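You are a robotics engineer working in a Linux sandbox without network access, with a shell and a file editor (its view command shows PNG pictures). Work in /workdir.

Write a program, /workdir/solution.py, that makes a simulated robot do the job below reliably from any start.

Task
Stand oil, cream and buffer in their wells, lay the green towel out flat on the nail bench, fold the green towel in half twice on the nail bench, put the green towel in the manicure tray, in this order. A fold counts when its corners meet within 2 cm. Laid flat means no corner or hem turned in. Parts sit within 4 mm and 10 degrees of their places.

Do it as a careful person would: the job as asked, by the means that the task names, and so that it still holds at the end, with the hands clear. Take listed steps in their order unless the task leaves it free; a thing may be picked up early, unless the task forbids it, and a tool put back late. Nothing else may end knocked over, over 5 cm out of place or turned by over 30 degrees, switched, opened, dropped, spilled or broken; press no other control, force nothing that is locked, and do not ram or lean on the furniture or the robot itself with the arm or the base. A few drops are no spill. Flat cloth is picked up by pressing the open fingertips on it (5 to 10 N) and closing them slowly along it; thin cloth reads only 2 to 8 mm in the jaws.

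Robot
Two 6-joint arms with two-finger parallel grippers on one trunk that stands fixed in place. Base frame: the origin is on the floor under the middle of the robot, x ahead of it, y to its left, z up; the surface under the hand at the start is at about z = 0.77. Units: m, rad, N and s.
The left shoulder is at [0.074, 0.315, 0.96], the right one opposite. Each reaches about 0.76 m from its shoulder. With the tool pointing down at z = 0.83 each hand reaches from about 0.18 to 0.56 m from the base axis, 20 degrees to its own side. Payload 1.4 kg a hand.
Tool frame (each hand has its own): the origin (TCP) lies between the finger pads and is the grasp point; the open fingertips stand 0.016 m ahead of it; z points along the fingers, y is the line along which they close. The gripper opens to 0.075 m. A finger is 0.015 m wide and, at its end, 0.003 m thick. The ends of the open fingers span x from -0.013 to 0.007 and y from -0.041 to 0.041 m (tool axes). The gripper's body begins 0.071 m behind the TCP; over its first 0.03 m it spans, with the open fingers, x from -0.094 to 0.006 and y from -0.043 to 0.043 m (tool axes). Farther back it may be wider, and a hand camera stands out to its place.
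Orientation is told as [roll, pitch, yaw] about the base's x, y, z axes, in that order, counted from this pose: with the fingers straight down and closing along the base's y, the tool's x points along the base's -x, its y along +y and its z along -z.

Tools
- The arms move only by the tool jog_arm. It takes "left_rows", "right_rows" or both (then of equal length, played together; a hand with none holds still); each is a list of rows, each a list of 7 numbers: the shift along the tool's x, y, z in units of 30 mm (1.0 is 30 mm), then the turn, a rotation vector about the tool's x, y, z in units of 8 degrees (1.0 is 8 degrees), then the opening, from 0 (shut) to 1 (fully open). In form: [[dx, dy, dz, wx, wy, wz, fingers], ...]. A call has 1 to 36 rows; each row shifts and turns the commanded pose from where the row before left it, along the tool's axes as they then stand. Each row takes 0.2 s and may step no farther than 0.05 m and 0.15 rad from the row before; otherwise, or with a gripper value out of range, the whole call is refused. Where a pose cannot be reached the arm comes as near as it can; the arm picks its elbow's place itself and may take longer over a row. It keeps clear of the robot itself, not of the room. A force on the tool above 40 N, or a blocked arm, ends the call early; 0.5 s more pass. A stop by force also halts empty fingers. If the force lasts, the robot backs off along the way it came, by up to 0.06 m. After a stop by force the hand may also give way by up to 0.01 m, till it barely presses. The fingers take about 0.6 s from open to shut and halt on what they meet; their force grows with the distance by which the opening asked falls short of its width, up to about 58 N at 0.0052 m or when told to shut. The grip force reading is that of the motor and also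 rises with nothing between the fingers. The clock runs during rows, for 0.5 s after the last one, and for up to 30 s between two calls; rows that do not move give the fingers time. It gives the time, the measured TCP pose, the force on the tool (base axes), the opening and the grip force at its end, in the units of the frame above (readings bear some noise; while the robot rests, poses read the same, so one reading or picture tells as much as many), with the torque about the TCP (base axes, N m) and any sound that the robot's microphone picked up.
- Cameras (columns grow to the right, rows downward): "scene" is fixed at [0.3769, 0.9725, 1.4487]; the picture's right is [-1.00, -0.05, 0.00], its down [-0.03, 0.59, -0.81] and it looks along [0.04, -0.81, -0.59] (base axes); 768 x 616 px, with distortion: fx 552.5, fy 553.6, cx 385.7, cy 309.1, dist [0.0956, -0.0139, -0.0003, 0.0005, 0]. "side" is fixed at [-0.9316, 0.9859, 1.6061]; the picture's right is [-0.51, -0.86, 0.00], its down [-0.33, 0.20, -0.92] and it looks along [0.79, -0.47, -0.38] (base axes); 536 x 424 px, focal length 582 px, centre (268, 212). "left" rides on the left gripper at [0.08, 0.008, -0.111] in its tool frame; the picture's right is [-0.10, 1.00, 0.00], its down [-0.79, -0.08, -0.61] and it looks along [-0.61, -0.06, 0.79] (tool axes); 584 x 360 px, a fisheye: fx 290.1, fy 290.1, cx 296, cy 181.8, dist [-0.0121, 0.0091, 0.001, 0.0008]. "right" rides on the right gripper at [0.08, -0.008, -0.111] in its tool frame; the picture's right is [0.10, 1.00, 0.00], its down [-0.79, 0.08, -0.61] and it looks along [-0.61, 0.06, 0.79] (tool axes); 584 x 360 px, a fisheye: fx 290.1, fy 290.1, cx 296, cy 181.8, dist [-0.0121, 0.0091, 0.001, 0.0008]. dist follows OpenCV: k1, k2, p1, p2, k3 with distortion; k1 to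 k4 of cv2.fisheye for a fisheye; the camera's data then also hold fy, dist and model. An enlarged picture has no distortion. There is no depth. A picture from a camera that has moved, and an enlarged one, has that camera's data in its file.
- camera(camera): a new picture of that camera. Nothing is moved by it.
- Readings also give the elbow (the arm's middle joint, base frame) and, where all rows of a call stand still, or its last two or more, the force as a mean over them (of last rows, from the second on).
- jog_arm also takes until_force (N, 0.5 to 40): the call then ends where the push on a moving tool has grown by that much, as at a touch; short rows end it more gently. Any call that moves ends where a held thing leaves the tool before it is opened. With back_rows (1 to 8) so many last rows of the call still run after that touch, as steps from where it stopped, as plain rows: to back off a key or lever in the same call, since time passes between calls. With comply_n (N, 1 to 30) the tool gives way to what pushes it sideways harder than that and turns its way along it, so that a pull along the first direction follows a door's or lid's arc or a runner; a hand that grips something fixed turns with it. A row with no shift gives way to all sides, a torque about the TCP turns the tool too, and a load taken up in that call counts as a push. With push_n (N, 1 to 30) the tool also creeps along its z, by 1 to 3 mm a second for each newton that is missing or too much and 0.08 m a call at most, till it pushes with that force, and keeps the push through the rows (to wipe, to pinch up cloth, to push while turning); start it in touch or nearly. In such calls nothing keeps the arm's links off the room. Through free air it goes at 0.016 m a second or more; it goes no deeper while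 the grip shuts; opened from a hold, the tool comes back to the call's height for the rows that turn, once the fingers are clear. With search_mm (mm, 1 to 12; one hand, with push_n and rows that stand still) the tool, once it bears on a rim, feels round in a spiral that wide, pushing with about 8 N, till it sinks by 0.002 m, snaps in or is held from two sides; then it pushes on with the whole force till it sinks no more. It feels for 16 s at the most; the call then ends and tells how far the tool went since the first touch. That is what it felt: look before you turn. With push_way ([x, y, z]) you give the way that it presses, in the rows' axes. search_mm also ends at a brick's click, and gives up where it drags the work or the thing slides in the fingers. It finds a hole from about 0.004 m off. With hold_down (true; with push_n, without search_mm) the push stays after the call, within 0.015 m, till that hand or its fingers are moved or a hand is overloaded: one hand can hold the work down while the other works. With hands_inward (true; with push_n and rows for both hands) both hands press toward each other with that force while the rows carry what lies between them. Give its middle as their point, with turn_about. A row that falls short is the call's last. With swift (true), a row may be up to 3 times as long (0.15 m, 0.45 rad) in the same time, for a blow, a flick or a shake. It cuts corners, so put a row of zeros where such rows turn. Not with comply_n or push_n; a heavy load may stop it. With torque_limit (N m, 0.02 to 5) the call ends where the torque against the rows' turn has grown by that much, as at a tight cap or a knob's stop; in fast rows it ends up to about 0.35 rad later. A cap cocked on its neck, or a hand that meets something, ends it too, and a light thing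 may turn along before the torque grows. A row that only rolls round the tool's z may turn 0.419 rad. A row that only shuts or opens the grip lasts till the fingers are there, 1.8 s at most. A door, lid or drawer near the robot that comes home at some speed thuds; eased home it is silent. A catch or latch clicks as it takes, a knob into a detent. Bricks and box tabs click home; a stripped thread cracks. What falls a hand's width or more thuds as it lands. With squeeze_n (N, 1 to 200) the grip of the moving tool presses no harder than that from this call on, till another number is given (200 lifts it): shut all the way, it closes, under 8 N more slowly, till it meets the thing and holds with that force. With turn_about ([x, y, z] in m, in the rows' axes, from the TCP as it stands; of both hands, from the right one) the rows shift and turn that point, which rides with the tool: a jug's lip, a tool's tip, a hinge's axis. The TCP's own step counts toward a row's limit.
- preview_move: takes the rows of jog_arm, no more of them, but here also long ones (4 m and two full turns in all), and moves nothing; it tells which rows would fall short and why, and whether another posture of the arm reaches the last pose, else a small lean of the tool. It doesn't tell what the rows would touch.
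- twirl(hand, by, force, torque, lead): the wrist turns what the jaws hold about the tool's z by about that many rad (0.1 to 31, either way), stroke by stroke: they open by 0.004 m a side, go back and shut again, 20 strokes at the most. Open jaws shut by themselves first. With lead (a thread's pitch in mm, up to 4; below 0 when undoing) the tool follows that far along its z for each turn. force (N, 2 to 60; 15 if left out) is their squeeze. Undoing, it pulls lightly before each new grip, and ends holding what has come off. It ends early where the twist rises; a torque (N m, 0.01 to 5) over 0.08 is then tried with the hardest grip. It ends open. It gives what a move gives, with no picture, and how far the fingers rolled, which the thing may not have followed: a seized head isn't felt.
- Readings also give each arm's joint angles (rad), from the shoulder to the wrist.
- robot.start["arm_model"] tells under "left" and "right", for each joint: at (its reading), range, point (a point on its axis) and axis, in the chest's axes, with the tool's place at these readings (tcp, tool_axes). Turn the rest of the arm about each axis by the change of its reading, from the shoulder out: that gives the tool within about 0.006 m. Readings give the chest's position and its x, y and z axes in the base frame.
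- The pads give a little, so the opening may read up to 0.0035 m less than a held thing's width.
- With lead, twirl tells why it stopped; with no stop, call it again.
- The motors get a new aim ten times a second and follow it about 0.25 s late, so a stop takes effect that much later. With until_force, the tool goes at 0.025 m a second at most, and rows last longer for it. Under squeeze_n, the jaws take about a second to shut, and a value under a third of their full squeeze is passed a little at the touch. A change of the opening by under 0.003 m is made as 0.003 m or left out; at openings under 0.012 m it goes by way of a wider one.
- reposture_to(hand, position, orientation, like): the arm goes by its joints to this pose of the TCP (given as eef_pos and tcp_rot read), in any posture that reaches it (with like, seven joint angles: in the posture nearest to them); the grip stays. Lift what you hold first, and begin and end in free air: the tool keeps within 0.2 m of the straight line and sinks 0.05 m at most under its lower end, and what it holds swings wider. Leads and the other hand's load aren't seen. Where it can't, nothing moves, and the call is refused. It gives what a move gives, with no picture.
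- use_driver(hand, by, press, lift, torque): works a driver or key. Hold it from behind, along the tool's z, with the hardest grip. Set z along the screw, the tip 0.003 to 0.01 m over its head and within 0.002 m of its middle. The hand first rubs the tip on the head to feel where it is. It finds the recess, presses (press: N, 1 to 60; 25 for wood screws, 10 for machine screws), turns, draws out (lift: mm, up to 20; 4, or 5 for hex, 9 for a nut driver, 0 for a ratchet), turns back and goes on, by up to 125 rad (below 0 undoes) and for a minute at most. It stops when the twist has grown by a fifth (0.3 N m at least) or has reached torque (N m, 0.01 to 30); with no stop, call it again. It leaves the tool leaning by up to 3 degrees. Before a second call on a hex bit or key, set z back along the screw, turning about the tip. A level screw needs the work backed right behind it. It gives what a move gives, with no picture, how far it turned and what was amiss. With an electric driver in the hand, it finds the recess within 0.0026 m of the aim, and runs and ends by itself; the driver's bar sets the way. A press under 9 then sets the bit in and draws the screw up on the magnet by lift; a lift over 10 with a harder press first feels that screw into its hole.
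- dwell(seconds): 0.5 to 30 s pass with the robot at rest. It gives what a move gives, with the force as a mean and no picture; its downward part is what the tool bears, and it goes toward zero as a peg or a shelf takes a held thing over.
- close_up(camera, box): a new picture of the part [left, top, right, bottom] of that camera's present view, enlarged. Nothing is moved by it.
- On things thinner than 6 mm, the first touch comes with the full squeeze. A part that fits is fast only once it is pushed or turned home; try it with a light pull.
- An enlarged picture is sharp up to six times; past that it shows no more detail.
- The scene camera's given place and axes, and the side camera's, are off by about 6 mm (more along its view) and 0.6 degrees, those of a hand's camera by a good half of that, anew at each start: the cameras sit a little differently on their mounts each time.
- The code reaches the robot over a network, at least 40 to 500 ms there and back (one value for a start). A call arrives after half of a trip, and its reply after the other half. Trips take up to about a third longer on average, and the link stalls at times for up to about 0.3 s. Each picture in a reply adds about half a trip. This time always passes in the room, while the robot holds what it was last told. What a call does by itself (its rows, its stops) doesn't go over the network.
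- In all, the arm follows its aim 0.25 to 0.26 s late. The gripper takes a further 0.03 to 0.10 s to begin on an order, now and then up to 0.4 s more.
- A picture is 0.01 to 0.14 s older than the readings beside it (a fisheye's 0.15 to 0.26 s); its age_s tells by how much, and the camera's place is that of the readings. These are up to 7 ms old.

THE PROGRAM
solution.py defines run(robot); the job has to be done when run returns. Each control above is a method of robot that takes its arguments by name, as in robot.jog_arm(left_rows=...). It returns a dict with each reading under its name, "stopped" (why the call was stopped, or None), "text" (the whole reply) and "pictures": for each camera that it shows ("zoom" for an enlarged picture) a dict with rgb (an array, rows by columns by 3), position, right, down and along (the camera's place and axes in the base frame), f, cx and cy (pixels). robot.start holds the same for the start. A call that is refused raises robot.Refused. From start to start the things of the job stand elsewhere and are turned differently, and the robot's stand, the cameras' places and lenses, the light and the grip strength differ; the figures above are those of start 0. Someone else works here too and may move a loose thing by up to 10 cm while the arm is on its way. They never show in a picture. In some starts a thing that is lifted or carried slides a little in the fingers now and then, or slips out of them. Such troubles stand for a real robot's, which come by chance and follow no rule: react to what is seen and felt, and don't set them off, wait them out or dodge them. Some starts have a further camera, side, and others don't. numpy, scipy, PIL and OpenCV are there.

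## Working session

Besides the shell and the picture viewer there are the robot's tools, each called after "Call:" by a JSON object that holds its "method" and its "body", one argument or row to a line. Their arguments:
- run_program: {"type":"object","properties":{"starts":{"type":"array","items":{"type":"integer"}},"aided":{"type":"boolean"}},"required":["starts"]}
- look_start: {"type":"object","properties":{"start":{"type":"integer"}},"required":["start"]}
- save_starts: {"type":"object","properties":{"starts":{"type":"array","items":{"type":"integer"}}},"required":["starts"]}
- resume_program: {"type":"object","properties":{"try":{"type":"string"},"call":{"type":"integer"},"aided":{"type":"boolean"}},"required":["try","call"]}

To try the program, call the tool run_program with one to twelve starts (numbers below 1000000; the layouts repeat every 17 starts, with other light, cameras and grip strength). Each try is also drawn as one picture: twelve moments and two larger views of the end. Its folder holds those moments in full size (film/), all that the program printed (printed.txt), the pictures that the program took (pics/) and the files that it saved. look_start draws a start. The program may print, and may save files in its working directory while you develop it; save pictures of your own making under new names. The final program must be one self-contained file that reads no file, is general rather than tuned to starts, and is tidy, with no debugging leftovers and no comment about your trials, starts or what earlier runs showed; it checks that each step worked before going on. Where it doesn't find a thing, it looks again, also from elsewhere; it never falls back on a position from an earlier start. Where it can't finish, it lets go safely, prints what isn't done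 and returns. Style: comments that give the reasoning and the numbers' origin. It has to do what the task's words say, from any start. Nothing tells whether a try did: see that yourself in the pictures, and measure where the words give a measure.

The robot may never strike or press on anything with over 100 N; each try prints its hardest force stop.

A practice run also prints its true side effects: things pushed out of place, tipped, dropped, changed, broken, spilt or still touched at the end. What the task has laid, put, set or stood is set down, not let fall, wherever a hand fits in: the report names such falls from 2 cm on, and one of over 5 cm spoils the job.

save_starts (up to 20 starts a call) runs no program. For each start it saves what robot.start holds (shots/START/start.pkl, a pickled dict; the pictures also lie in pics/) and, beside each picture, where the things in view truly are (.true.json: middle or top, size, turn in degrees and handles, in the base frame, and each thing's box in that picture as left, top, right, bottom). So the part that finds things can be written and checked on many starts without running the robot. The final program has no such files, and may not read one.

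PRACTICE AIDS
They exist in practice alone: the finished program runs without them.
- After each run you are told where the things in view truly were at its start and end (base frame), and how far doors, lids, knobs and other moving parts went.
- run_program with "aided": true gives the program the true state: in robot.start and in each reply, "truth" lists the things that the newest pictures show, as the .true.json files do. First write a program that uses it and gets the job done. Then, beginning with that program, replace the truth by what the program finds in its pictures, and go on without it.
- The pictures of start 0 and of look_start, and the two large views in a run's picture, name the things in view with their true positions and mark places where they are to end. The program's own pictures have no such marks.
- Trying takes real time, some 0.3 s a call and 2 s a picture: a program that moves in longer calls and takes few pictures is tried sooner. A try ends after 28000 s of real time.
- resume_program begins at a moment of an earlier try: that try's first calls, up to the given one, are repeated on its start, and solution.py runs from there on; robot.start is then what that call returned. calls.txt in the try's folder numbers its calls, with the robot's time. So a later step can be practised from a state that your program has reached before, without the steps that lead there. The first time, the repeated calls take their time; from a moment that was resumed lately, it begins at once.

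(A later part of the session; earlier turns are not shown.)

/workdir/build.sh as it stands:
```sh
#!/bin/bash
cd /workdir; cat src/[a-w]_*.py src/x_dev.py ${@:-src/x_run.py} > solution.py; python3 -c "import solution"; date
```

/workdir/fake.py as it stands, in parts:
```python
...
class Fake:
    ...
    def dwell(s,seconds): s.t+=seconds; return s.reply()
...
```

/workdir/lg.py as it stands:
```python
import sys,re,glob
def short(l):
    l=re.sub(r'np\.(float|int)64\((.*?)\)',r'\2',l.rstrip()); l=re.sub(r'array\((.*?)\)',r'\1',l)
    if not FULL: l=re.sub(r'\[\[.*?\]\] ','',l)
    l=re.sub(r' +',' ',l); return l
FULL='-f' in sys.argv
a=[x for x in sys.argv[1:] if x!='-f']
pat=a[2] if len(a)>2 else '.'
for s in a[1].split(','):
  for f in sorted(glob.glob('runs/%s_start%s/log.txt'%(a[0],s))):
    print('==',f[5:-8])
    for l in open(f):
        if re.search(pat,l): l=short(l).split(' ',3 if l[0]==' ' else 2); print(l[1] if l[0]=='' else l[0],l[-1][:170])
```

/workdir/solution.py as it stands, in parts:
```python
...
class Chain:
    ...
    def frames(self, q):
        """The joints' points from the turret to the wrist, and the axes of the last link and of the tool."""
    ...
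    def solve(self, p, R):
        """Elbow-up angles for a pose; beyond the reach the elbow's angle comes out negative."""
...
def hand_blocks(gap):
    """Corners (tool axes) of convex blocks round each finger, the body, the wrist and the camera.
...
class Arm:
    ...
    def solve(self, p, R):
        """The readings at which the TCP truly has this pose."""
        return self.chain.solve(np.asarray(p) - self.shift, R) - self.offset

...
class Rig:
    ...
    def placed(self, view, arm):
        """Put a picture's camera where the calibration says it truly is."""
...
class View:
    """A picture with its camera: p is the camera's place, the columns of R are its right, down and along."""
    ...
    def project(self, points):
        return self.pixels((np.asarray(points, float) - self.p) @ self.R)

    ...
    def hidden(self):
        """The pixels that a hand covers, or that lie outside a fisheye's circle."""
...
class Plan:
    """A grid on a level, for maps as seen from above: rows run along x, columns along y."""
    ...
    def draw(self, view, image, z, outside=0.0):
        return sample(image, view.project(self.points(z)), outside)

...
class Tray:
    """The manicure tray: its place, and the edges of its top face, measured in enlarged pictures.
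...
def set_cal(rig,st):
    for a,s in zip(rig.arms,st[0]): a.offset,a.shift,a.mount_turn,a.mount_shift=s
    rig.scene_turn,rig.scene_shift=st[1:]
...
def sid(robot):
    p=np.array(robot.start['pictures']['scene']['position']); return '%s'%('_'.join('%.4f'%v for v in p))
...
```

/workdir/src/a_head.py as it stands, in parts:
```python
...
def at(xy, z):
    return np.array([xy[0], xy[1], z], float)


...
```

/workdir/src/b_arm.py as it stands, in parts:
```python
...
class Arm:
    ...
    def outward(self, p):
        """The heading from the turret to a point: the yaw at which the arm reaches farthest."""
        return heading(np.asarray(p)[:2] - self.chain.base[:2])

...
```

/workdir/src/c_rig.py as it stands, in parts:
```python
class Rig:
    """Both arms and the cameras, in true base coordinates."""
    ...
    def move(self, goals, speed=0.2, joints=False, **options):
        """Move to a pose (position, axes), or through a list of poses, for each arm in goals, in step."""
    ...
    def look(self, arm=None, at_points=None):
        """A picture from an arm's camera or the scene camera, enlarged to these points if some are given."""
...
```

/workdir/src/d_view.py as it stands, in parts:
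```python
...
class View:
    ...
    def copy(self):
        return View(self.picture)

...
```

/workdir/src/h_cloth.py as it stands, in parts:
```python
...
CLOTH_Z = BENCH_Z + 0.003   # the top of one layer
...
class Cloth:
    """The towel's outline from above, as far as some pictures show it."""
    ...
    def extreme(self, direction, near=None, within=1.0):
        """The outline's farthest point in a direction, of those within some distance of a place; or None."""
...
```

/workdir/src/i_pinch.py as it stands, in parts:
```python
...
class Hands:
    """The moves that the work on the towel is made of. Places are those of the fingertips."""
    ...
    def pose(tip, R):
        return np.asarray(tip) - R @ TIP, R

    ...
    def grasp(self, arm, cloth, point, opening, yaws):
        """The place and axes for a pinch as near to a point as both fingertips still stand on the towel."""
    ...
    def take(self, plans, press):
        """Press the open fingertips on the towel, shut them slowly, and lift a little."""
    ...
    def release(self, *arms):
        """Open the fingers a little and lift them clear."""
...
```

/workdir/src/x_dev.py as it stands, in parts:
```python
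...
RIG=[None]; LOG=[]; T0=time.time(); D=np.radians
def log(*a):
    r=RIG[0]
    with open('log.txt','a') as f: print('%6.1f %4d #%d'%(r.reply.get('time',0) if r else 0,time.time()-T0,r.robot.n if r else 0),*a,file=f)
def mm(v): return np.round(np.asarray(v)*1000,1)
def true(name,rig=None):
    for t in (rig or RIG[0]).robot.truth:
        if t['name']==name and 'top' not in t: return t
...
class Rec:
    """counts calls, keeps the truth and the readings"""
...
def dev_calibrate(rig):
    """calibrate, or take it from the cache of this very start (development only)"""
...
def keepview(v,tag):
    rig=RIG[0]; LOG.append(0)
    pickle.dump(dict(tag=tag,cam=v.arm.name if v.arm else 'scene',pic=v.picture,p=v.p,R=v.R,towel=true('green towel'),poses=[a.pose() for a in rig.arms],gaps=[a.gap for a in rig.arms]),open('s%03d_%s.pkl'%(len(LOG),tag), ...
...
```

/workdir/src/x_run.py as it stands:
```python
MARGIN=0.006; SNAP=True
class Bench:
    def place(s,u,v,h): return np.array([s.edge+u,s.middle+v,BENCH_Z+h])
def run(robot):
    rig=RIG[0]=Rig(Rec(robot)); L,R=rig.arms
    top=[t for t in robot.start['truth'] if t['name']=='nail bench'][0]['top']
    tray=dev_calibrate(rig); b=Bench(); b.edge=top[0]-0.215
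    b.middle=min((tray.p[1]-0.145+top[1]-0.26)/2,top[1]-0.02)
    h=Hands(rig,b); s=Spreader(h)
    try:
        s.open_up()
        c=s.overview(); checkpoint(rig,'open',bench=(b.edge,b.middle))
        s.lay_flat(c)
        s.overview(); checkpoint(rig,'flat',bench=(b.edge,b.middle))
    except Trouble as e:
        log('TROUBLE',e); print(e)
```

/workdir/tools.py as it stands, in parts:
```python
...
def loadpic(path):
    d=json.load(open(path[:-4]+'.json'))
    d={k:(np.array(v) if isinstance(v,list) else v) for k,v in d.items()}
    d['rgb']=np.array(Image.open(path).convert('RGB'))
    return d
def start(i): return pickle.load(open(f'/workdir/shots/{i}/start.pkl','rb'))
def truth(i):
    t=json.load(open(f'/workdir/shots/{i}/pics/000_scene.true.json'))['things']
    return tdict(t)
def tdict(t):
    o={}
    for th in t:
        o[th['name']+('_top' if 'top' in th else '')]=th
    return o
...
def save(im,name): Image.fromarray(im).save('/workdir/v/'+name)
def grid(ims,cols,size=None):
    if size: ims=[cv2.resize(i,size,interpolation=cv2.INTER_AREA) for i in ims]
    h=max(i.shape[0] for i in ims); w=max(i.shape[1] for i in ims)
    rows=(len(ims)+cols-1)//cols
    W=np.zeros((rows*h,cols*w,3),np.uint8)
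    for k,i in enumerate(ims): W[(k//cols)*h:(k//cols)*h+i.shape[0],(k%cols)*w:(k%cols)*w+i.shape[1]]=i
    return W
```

View /workdir/v/a.png

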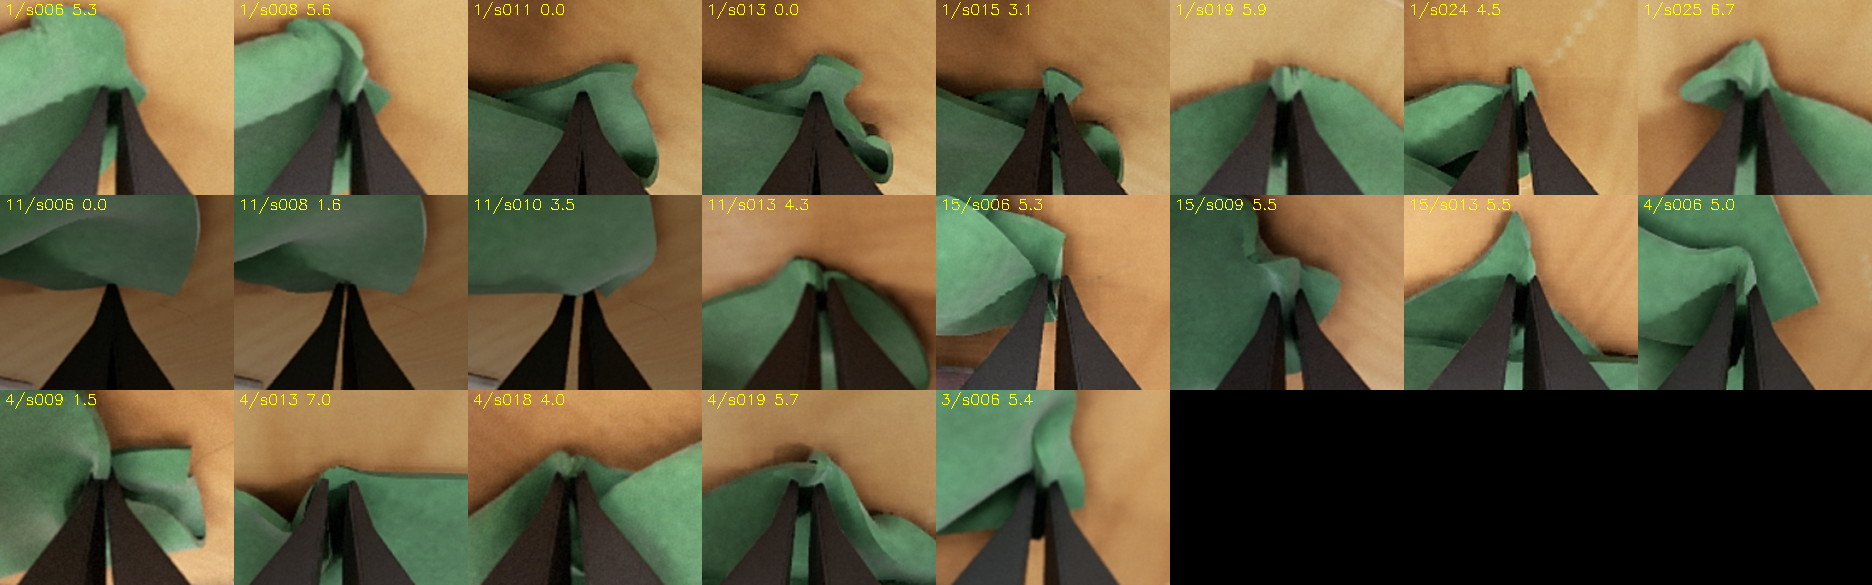

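```bash
cd /workdir; cat >> src/x_dev.py <<'EOF'
def resume_any(robot,n,call=0):
    st=pickle.load(open('/workdir/shots/%d/start.pkl'%n,'rb')); rig=RIG[0]=Rig(Rec(robot,st,call)); dev_calibrate(rig)
    rig.take(rig.robot.dwell(seconds=0.5))
    for a in rig.arms: a.command=a.q+a.SAG; a.grip=0.0 if a.gap<0.016 else min(a.gap/0.075,1)
    return rig
EOF
cat > src/x_p1.py <<'EOF'
MARGIN=0.006; SNAP=True
def run(robot):
    rig=resume_any(robot,8,20); L,R=rig.arms; h=Hands(rig,None); arm=R
    home=arm.pose(); point=np.array([0.4433,-0.1235]); direction=np.array([0.1,1.0])
    for opening,lag in [(0.03,0.02),(0.045,0.01),(0.045,0.018),(0.03,0.026),(0.022,0.02),(0.06,0.018)]:
        near=Cloth([keepview(rig.look(arm),'hover')]); point=near.extreme(direction,point,0.06)
        plan=h.grasp(arm,near,point,opening,arm.outward(point)+D([0,15,-15,30,-30]))
        arm.grip=opening/0.075
        log('TRY',opening,lag,mm(plan[0]-point))
        h.take({arm:plan},lag)
        rig.move({arm:h.pose(at(plan[0],CLOTH_Z+0.008),plan[1])},speed=0.1)
        h.release(arm); rig.move({arm:home},rest=2)
EOF
./build.sh src/x_p1.py; grep -n "" runs/009_start8/calls.txt | sed -n 18,24p
```

```text
18:18 37.5 s camera
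19:19 39.8 s jog_arm
20:20 39.9 s camera
21:21 41.4 s jog_arm
22:22 42.5 s jog_arm
23:23 43.6 s jog_arm
24:24 45.6 s jog_arm
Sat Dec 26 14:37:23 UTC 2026
```

Call:
{"method": "resume_program", "body": {
  "try": "009_start8",
  "call": 19,
  "aided": true
}}

```text
start 8: the program ran to its end; ended at 163 s after 77 calls; force stops 0; side effects: none; picture: runs/010_start8/film.png
truly, at the start (base frame, m): manicure tray middle [0.462, 0.344, 0.781], turned 88.0 degrees; cuticle oil middle [0.524, 0.417, 0.817], turned 98.0 degrees; hand cream middle [0.505, 0.272, 0.799], turned 73.0 degrees; nail buffer middle [0.537, 0.346, 0.821], turned 100.0 degrees; green towel middle [0.422, -0.375, 0.795], its own corners [[0.463, -0.313, 0.773], [0.317, -0.35, 0.773], [0.337, -0.325, 0.809], [0.53, -0.469, 0.796]], 23% lying open; nail bench top [0.522, -0.035, 0.77], turned -90.0 degrees; manicure tray top [0.492, 0.343, 0.776], turned 88.0 degrees; wax pot middle [0.432, 0.74, 0.804], turned -90.0 degrees; make-up mirror middle [0.682, 0.405, 0.995], turned -90.0 degrees
truly, at the end (base frame, m): manicure tray middle [0.462, 0.344, 0.781], turned 88.0 degrees; cuticle oil middle [0.524, 0.417, 0.817], turned 98.0 degrees; hand cream middle [0.505, 0.272, 0.799], turned 73.0 degrees; nail buffer middle [0.537, 0.346, 0.821], turned 100.0 degrees; green towel middle [0.453, -0.304, 0.781], its own corners [[0.421, -0.085, 0.774], [0.309, -0.359, 0.773], [0.413, -0.494, 0.773], [0.519, -0.276, 0.773]], 55% lying open; nail bench top [0.522, -0.035, 0.77], turned -90.0 degrees; manicure tray top [0.492, 0.343, 0.776], turned 88.0 degrees; dust extractor drawer middle [0.611, -0.405, 0.789], slid to -0.0 (shut 0.0, open 0.16); dust filter middle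 [0.622, -0.405, 0.798], turned -90.0 degrees; worn gel swatch middle [0.642, -0.405, 0.847], turned -90.0 degrees; shine block middle [0.782, -0.205, 0.783], turned -86.0 degrees; dull acrylic swatch middle [0.792, -0.125, 0.777], turned -90.0 degrees; painted swatch middle [0.792, -0.035, 0.777], turned -90.0 degrees; dust extractor middle [0.642, -0.435, 0.807], turned -90.0 degrees; dust extractor switch middle [0.531, -0.54, 0.799], turned to -18.0 degrees (shut -18.0, open 18.0); wax pot middle [0.432, 0.74, 0.804], turned -90.0 degrees
truly, parts that move: dust extractor switch turns from -18 (shut) to 18 (open) degrees: -18 at the start, -18 to -18 on the way, -18 at the end; dust extractor drawer slides from 0 (shut) to 160 (open) mm: -0 at the start, -0 to -0 on the way, -0 at the end; nail drill switch slides from 0 (shut) to 12 (open) mm: -0 at the start, -0 to -0 on the way, -0 at the end
```

```bash
cd /workdir; python3 lg.py 010 8 | cut -c1-120;  python3 -c "
import glob,pickle,cv2,numpy as np
from tools import *
ims=[]
for f in sorted(glob.glob(f'runs/010_start8/s*.pkl')):
        d=pickle.load(open(f,'rb')); im=d['pic']['rgb'][30:230,180:420]
        im=cv2.resize(im,None,fx=1.3,fy=1.3,interpolation=cv2.INTER_CUBIC).copy(); cv2.putText(im,f[14:-4]+' %.1f'%(1000*d['gaps'][d['cam']=='right']),(4,14),0,0.5,(255,255,0),1); ims.append(im)
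save(grid(ims,6),'a.png')"
```

```text
== 010_start8
0.0 #20 cached
41.0 #22 TRY 0.03 0.02 [ 11. -20.]
48.3 #27 press right [-0.3 -0.5 -4.6] [ 0.4 0.2 12. ] lean 0 yaw 40 tilt 0.1
50.0 #28 stopped: stopped in row 2 (right hand): the held thing left the tool; the commanded pose is now the measured on
56.6 #29 shut right [ 0.7 -2. -2.3] 0.0
58.3 #31 stopped: stopped in row 3 (right hand): the held thing left the tool; the commanded pose is now the measured on
58.3 #31 took [('right', 0.0)] open 0.48 top 0.821
64.3 #36 TRY 0.045 0.01 [ 11. -29.]
70.2 #40 press right [ 1.3 1.5 -3.5] [-0.4 -0.2 6.6] lean 0 yaw 25 tilt 0.2
77.3 #41 shut right [ 2.1 1.5 -3.8] 5.8
79.3 #43 took [('right', 3.4)] open 0.49 top 0.822
85.4 #48 TRY 0.045 0.018 [ 12. -28.]
91.4 #52 press right [ 0.2 1.2 -4.1] [ 0.2 -0.7 8.8] lean 0 yaw 27 tilt -0.0
98.8 #53 shut right [ 2.1 -0.8 -4.6] 6.7
101.1 #55 took [('right', 4.1)] open 0.51 top 0.822
106.3 #60 TRY 0.03 0.026 [ 10. -21.]
112.3 #64 press right [-1.8 -0.6 -5.1] [ 0.5 0.6 13.2] lean 1 yaw 29 tilt -0.4
115.2 #65 shut right [-0.3 -2.2 -5.1] 0.0
116.9 #67 took [('right', 0.0)] open 0.54 top 0.822
122.4 #72 TRY 0.022 0.02 [ 8. -19.]
128.4 #76 press right [ 0.3 0.5 -4.4] [0.2 1.1 9.7] lean 0 yaw 29 tilt 0.1
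130.9 #77 stopped: stopped in row 4 (right hand): the held thing left the tool; the commanded pose is now the measured o
133.0 #78 shut right [ 1.1 -0.2 -2.2] 0.0
134.5 #80 took [('right', 0.0)] open 0.54 top 0.821
140.3 #85 TRY 0.06 0.018 [ 16. -34.]
146.2 #89 press right [ 0.1 0.4 -4.3] [0.2 0. 9.5] lean 0 yaw 29 tilt 0.0
153.8 #90 stopped: stopped in row 5 (right hand): the held thing left the tool; the commanded pose is now the measured o
155.9 #91 shut right [ 1.1 -0.4 -3. ] 4.1
157.4 #93 took [('right', 4.1)] open 0.52 top 0.818
```

View /workdir/v/a.png

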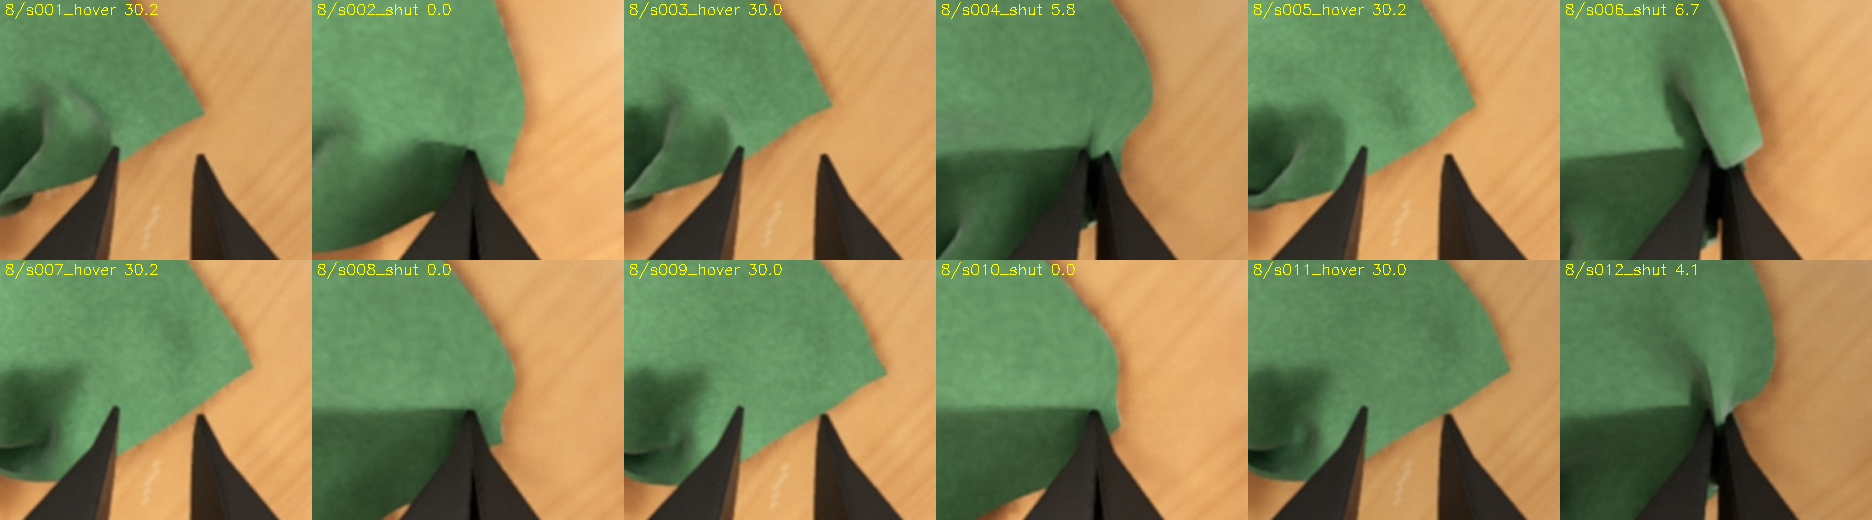

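```bash
cd /workdir; python3 -c "
from tools import *
import glob
for i in range(17):
    T={}
    for f in glob.glob(f'shots/{i}/pics/000_*.true.json'): T.update(tdict(json.load(open(f))['things']))
    b=T['nail bench_top']['top']; e=b[0]-0.215; t=T['manicure tray']; m=T.get('make-up mirror'); x=T.get('dust extractor'); w=T['green towel']
    r=lambda c:np.round([c[0]-e,c[1]-b[1]],3)
    print(i,'edge %.3f by %.3f'%(e,b[1]),'tray',r(t['centre']),round(t.get('turn',t.get('yaw',0))),'mir',r(m['centre']) if m else None,'ext',r(x['centre']) if x else None,'towel',r(w['centre']),'cam',np.round(start(i)['pictures']['scene']['position'],2))
    if i==0: print(m,t,x)
"
python3 -c "
from tools import *
a=start(15)['pictures']; b=start(0)['pictures']
save(grid([a['scene']['rgb'],start(14)['pictures']['scene']['rgb'],cv2.resize(a['left']['rgb'],None,fx=1.3,fy=1.3),cv2.resize(b['side']['rgb'],None,fx=1.4,fy=1.4)],2),'a.png')"
```

```text
0 edge 0.307 by 0.065 tray [0.163 0.378] 4 mir None ext [ 0.335 -0.4  ] towel [ 0.119 -0.284] cam [0.38 0.97 1.45]
None {'name': 'manicure tray', 'centre': [0.47, 0.443, 0.781], 'size': [0.272, 0.276, 0.022], 'yaw': 4.0, 'tilt': 0, 'foot_top_z': [0.77, 0.792], 'box': [168, 136, 365, 281]} {'name': 'dust extractor', 'centre': [0.642, -0.335, 0.807], 'size': [0.28, 0.2, 0.075], 'yaw': -90.0, 'tilt': 0, 'foot_top_z': [0.77, 0.845], 'box': [-7, 232, 91, 311]}
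1 edge 0.307 by -0.085 tray [0.162 0.449] 91 mir [0.375 0.44 ] ext None towel [ 0.104 -0.354] cam [0.49 0.86 1.47]
2 edge 0.307 by 0.065 tray [0.16 0.33] -90 mir None ext None towel [ 0.117 -0.3  ] cam [ 0.72 -0.65  1.53]
3 edge 0.357 by -0.085 tray [0.162 0.333] -91 mir None ext None towel [ 0.096 -0.353] cam [ 0.59 -0.86  1.42]
4 edge 0.307 by -0.085 tray [0.161 0.329] -87 mir None ext None towel [ 0.086 -0.281] cam [ 0.57 -0.71  1.64]
5 edge 0.307 by 0.015 tray [0.16 0.33] -90 mir [0.375 0.44 ] ext None towel [ 0.092 -0.349] cam [ 0.65 -0.57  1.66]
6 edge 0.307 by -0.035 tray [0.16  0.318] -89 mir [0.375 0.44 ] ext None towel [ 0.054 -0.294] cam [ 0.45 -0.78  1.47]
7 edge 0.307 by 0.015 tray [0.155 0.314] -92 mir [0.375 0.44 ] ext None towel [ 0.116 -0.276] cam [ 0.49 -0.5   1.74]
8 edge 0.307 by -0.035 tray [0.155 0.379] 88 mir [0.375 0.44 ] ext None towel [ 0.115 -0.34 ] cam [ 0.54 -0.62  1.68]
9 edge 0.357 by -0.085 tray [0.16 0.33] -90 mir None ext None towel [ 0.094 -0.298] cam [ 0.7  -0.65  1.66]
10 edge 0.407 by -0.035 tray [0.154 0.316] -89 mir None ext None towel [ 0.101 -0.296] cam [ 0.7  -0.52  1.76]
11 edge 0.357 by 0.015 tray [0.165 0.311] -90 mir None ext None towel [ 0.109 -0.339] cam [0.56 0.61 1.72]
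12 edge 0.357 by 0.065 tray [0.16 0.33] -90 mir None ext None towel [ 0.114 -0.367] cam [ 0.59 -0.48  1.73]
13 edge 0.357 by 0.065 tray [0.16 0.33] -90 mir None ext None towel [ 0.092 -0.284] cam [0.48 0.8  1.61]
14 edge 0.307 by -0.035 tray [0.157 0.423] 96 mir None ext None towel [ 0.084 -0.29 ] cam [ 0.71 -0.6   1.69]
15 edge 0.257 by -0.085 tray [0.16 0.33] -90 mir [0.375 0.44 ] ext None towel [ 0.081 -0.254] cam [ 0.68 -0.68  1.56]
16 edge 0.357 by -0.085 tray [0.163 0.326] -91 mir None ext None towel [ 0.113 -0.297] cam [ 0.78 -0.66  1.62]
```

View /workdir/v/a.png

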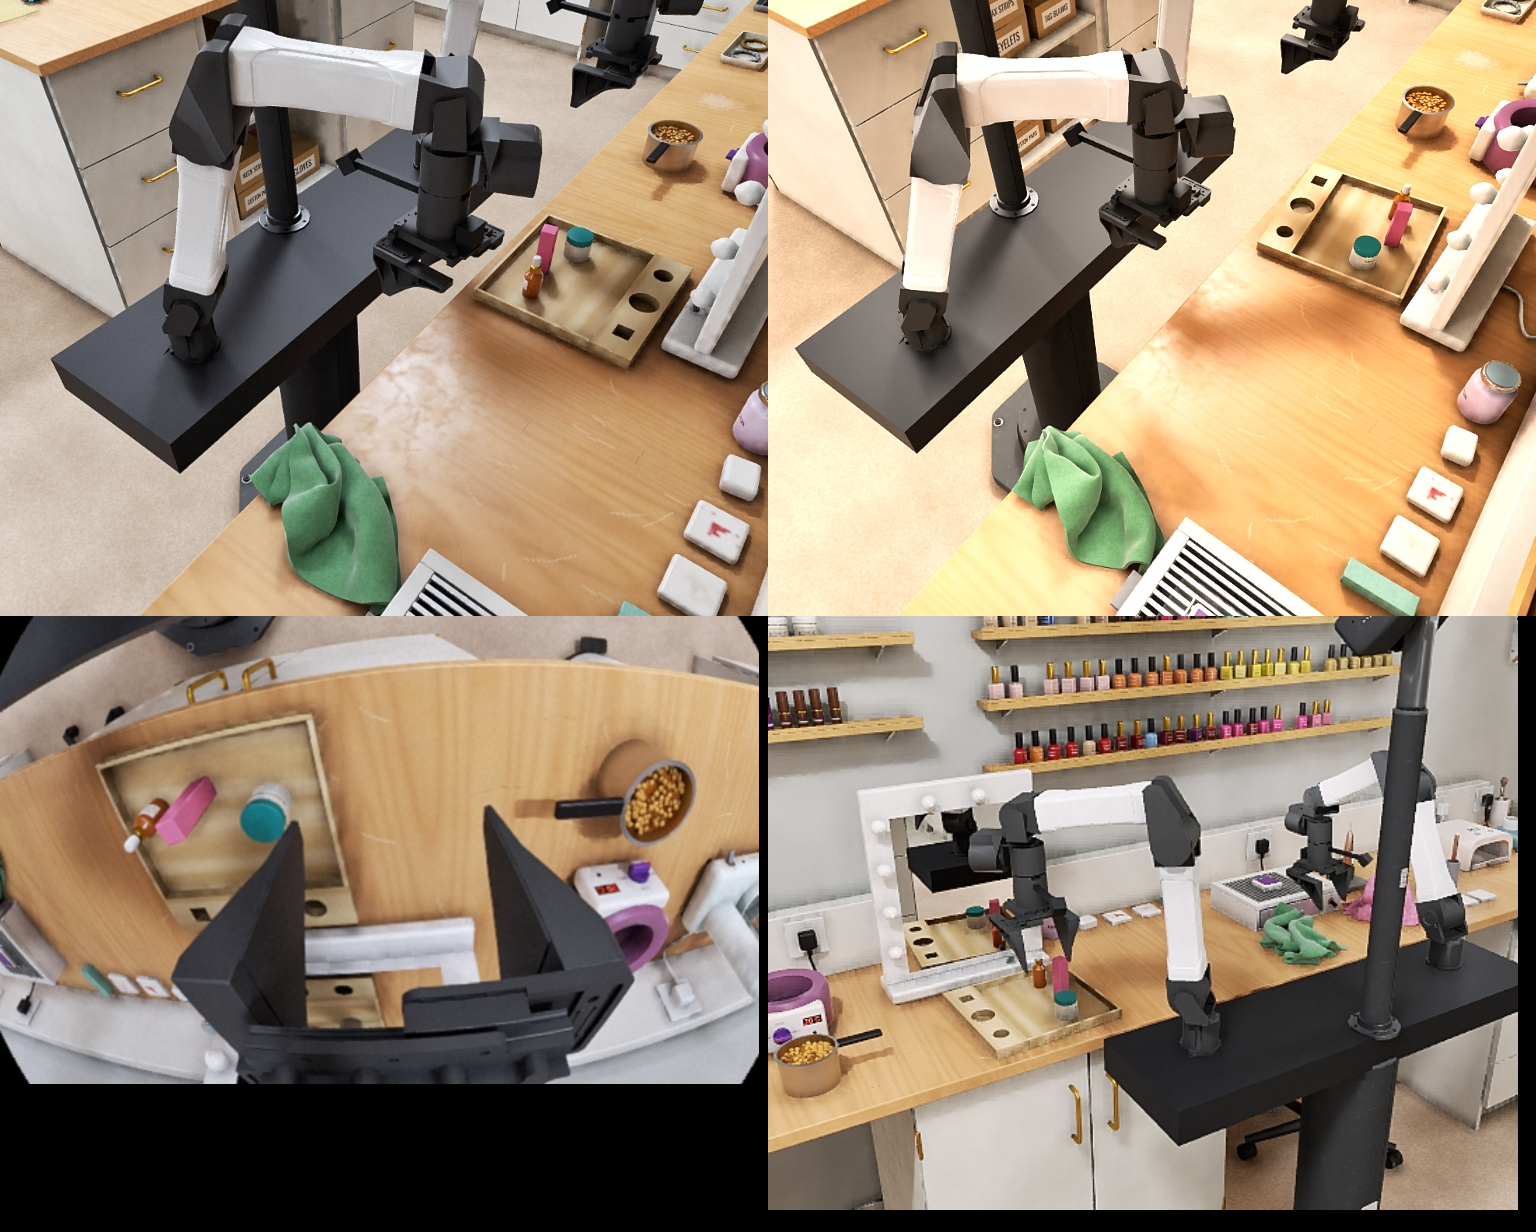

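```bash
cd /workdir; cat fake.py; python3 - <<'EOF'
from tools import *
import solution as S
class Rb: pass
ims=[]
for i in (15,14,0,13):
    r=Rb(); r.start=start(i); rig=S.Rig(r); a=rig.right if i in(15,14) else rig.right
    v=S.View(r.start['pictures']['scene']); im=cv2.resize(v.rgb,None,fx=2,fy=2).copy()
    for a in rig.arms:
        pts,link,R=a.chain.frames(a.q); W=pts[-1]
        if i==15: print(a.chain.links,a.chain.tcp,a.chain.ahead,link.round(2),np.degrees(a.chain.low).round(),np.degrees(a.chain.high).round())
        import itertools
        box=np.array(list(itertools.product((-0.105,0.035),(-0.035,0.035),(-0.04,0.04))))
        blocks=[W+box@link.T]+[a.pose()[0]+b@a.pose()[1].T for b in S.hand_blocks(a.gap)]
        for b in blocks:
            cv2.polylines(im,[cv2.convexHull((v.project(b)*2).astype(np.int32))],True,(255,0,0),1)
        for p in pts: cv2.circle(im,tuple((v.project(p)*2).astype(int)),4,(0,255,0),-1)
    c=(v.project(rig.right.pose()[0]+[0,0,0.12])*2).astype(int); x0=max(c[0]-300,0); y0=max(c[1]-300,0)
    ims.append(im[y0:y0+600,x0:x0+600])
save(grid(ims,4),'a.png')
T=truth(15); print(T['make-up mirror'])
EOF
```

```text
"""A stand-in robot for dry runs: ideal kinematics, no physics. Pictures show a fixed green polygon."""
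import sys, pickle, json, numpy as np, cv2, os
from scipy.spatial.transform import Rotation
import solution as S
class Fake:
    class Refused(Exception): pass
    def __init__(s,i,poly=None):
        s.start=pickle.load(open(f'/workdir/shots/{i}/start.pkl','rb'))
        s.truth=json.load(open(f'/workdir/shots/{i}/pics/000_scene.true.json'))['things']; s.start['truth']=s.truth
        s.arms={n:S.Arm(n,s.start) for n in S.HANDS}; s.cmd={n:a.reading for n,a in s.arms.items()}
        s.pose=dict(s.cmd); s.gap={n:0.075 for n in S.HANDS}; s.t=0; s.poly=poly; s.rel={}; s.trace=[]
        for n in S.HANDS:
            v=S.View(s.start['pictures'][n]); p,R=s.cmd[n]; s.rel[n]=(R.T@(v.p-p),R.T@v.R)
    def reply(s,**k):
        r=dict(stopped=None,time=s.t,truth=s.truth,**k)
        for n,(p,R) in s.pose.items():
            ch=s.arms[n].chain; q=ch.solve(p,R); a=np.zeros(7); a[ch.USED]=(q-ch.zero)*ch.sign
            r.update({n+'_eef_pos':list(p),n+'_tcp_rot':list(Rotation.from_matrix(R@S.DOWN.T).as_euler('xyz')),n+'_joint angles':list(a),n+'_opening':s.gap[n],n+'_contact_force':[0,0,0],n+'_moment':[0,0,0]})
        return r
    def jog_arm(s,**k):
        for n in S.HANDS:
            rows=k.get(n+'_rows')
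            if not rows: continue
            assert len(rows)<=36
            ch=s.arms[n].chain; q=ch.solve(*s.pose[n])
            for r in rows:
                p,R=s.cmd[n]; assert np.linalg.norm(r[:3])*0.03<=0.05 and np.linalg.norm(r[3:6])*np.radians(8)<=0.15 and 0<=r[6]<=1,r
                s.cmd[n]=(p+R@np.array(r[:3])*0.03,R@S.rot_vec(np.radians(8)*np.array(r[3:6])))
                c=ch.solve(*s.cmd[n])-S.Arm.SAG; q=np.clip(q,c-S.Arm.PLAY,c+S.Arm.PLAY)
                p,R=ch.pose(q); p[2]+=max(0,0.773-(p+R@S.TIP)[2]); s.pose[n]=(p,R); s.gap[n]=max(0.0035,r[6]*0.075); s.trace.append((n,p,R,s.gap[n]))
        s.t+=0.2*max(len(k.get(n+'_rows') or []) for n in S.HANDS)+0.7
        return s.reply()
    def dwell(s,seconds): s.t+=seconds; return s.reply()
    def shot(s,n):
        pic=dict(s.start['pictures'][n])
        if n!='scene':
            p,R=s.pose[n]; pic['position']=p+R@s.rel[n][0]; pic['right'],pic['down'],pic['along']=(R@s.rel[n][1]).T
        v=S.View(pic); im=np.empty_like(v.rgb); im[:]=(200,150,90)
        P=np.concatenate([np.linspace(a,b,30) for a,b in zip(s.poly,np.roll(s.poly,-1,0))]); 
        cv2.fillPoly(im,[(np.clip(v.project(np.c_[P,np.full(len(P),0.773)]),-3e3,3e3)*16).astype(np.int32)],(80,130,80),cv2.LINE_AA,4); pic['rgb']=im; return pic
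    def camera(s,camera): return dict(pictures={camera:s.shot(camera)},truth=s.truth)
    def close_up(s,camera,box): return dict(pictures={'zoom':s.shot(camera)},truth=s.truth)
def go(i,fn=None):
    os.makedirs('/tmp/fk',exist_ok=True); os.chdir('/tmp/fk'); os.system('rm -f /tmp/fk/*')
    f=Fake(i); b=[t for t in f.truth if t['name']=='nail bench'][0]['top']; tr=[t for t in f.truth if t['name']=='manicure tray'][0]
    e=b[0]-0.215; m=min((tr['centre'][1]-0.145+b[1]-0.26)/2,b[1]-0.02)
    f.poly=np.array([[e+0.02,m-0.2],[e+0.29,m-0.2],[e+0.29,m+0.2],[e+0.02,m+0.2]])
    S.dev_calibrate=lambda rig:S.Tray(tr['centre'][:2],np.radians(tr['yaw']))
    S.keepview=lambda v,t:v
    (fn or S.run)(f); return f
if __name__=='__main__':
    for i in map(int,sys.argv[1:]): print('start',i); f=go(i); print(' time',f.t)
[0.26402439281248236, 0.2522761582076277, 0.07399491230884707] [ 0.044  -0.      0.1663] 0.02005716829465218 [[-0.87 -0.49 -0.  ]
 [-0.49  0.87 -0.  ]
 [ 0.01  0.   -1.  ]] [-173.  -88.  -12.  -74.  -88. -118.] [148. 118. 161. 102.  88. 118.]
[0.2640343538254066, 0.25220858431068516, 0.07393336077736486] [ 0.044  -0.0001  0.1664] 0.019982242116439286 [[-0.87 -0.5   0.01]
 [-0.5   0.87  0.  ]
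 [-0.01  0.   -1.  ]] [-148.  -88.  -12.  -74.  -88. -118.] [173. 118. 161. 102.  88. 118.]
{'name': 'make-up mirror', 'centre': [0.632, 0.355, 0.995], 'size': [0.36, 0.11, 0.45], 'yaw': -90.0, 'tilt': 0, 'foot_top_z': [0.77, 1.22], 'box': [661, 114, 780, 379]}
```

View /workdir/v/a.png

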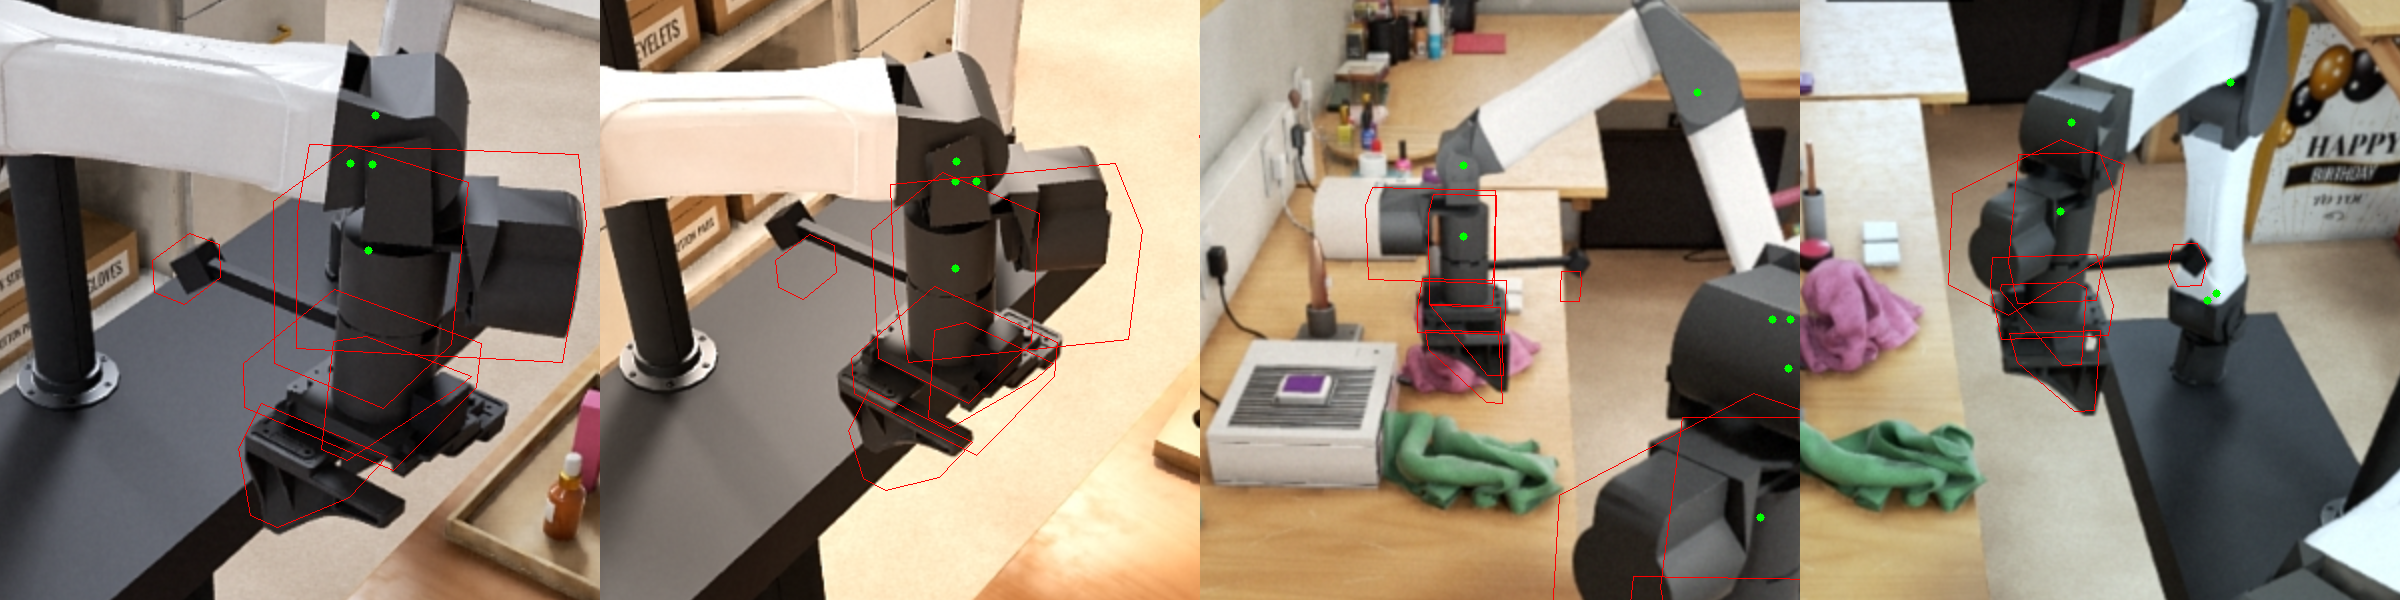

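```bash
cd /workdir; ls runs/009_start0/pics | head -20; cat > rv.py <<'EOF'
"""views of a run, placed with its calibration"""
import glob,pickle,numpy as np,json
from tools import *
import solution as S
class Rb: pass
def views(run,n,limit=99,cal=None):
    r=Rb(); r.start=start(n); rig=S.Rig(r)
    st,tp,ty=cal or pickle.load(open('cache/%s.pkl'%S.sid(r),'rb')); S.set_cal(rig,st)
    rel={}
    for a in rig.arms:
        v=S.View(r.start['pictures'][a.name]); p,R=a.reading; rel[a.name]=(R.T@(v.p-p),R.T@v.R)
    out=[]
    for f in sorted(glob.glob(f'runs/{run}/pics/*.png'))[:limit]:
        try: pic=loadpic(f)
        except Exception as e: continue
        v=S.View(pic); name=f[:-4].split('_')[-1]; arm={'left':rig.left,'right':rig.right}.get(name)
        if arm:
            R=v.R@rel[name][1].T; p=v.p-R@rel[name][0]; arm.reading=(p,R); arm.q=arm.chain.solve(p,R)
        v=rig.placed(v,arm); v.name=f.split('/')[-1]; v.hands=[(arm.pose(),0.075)] if arm else []; out.append(v)
    return rig,S.Tray(tp[:2],ty),out
EOF
python3 - <<'EOF'
from rv import *
ims=[]
for run,n in (('009_start0',0),('009_start14',14),('009_start11',11),('009_start3',3)):
    rig,tray,V=views(run,n,16); print([v.name for v in V])
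    plan=S.Plan((0.15,-0.6),(0.95,0.65),0.004)
    for v in [v for v in V if not v.name.startswith('000')][:10]:
        im=plan.draw(v,np.where(v.hidden()[...,None],0,v.rgb).astype(np.uint8),0.77)[::-1,::-1]; ims.append(im)
save(grid(ims,5),'a.png')
EOF
```

```text
000_left.json
000_left.png
000_right.json
000_right.png
000_scene.json
000_scene.png
000_side.json
000_side.png
002_scene.json
002_scene.png
003_zoom.json
003_zoom.png
005_left.json
005_left.png
008_left.json
008_left.png
010_left.json
010_left.png
015_right.json
015_right.png
['000_left.png', '000_right.png', '000_scene.png', '000_side.png', '002_scene.png', '003_zoom.png', '005_left.png', '008_left.png', '010_left.png', '015_right.png', '017_right.png', '020_right.png', '023_zoom.png', '025_right.png', '033_right.png', '042_right.png']
['000_left.png', '000_right.png', '000_scene.png', '000_side.png', '002_scene.png', '003_zoom.png', '006_left.png', '008_left.png', '011_left.png', '015_right.png', '017_right.png', '021_right.png', '024_zoom.png', '026_right.png', '033_right.png', '043_right.png']
['000_left.png', '000_right.png', '000_scene.png', '000_side.png', '002_scene.png', '003_zoom.png', '006_left.png', '008_left.png', '011_left.png', '016_right.png', '018_right.png', '021_right.png', '024_zoom.png', '026_right.png', '035_right.png', '044_right.png']
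['000_left.png', '000_right.png', '000_scene.png', '000_side.png', '002_scene.png', '003_zoom.png', '006_left.png', '008_left.png', '011_left.png', '016_right.png', '018_right.png', '021_right.png', '023_zoom.png', '026_right.png', '035_right.png', '044_right.png']
```

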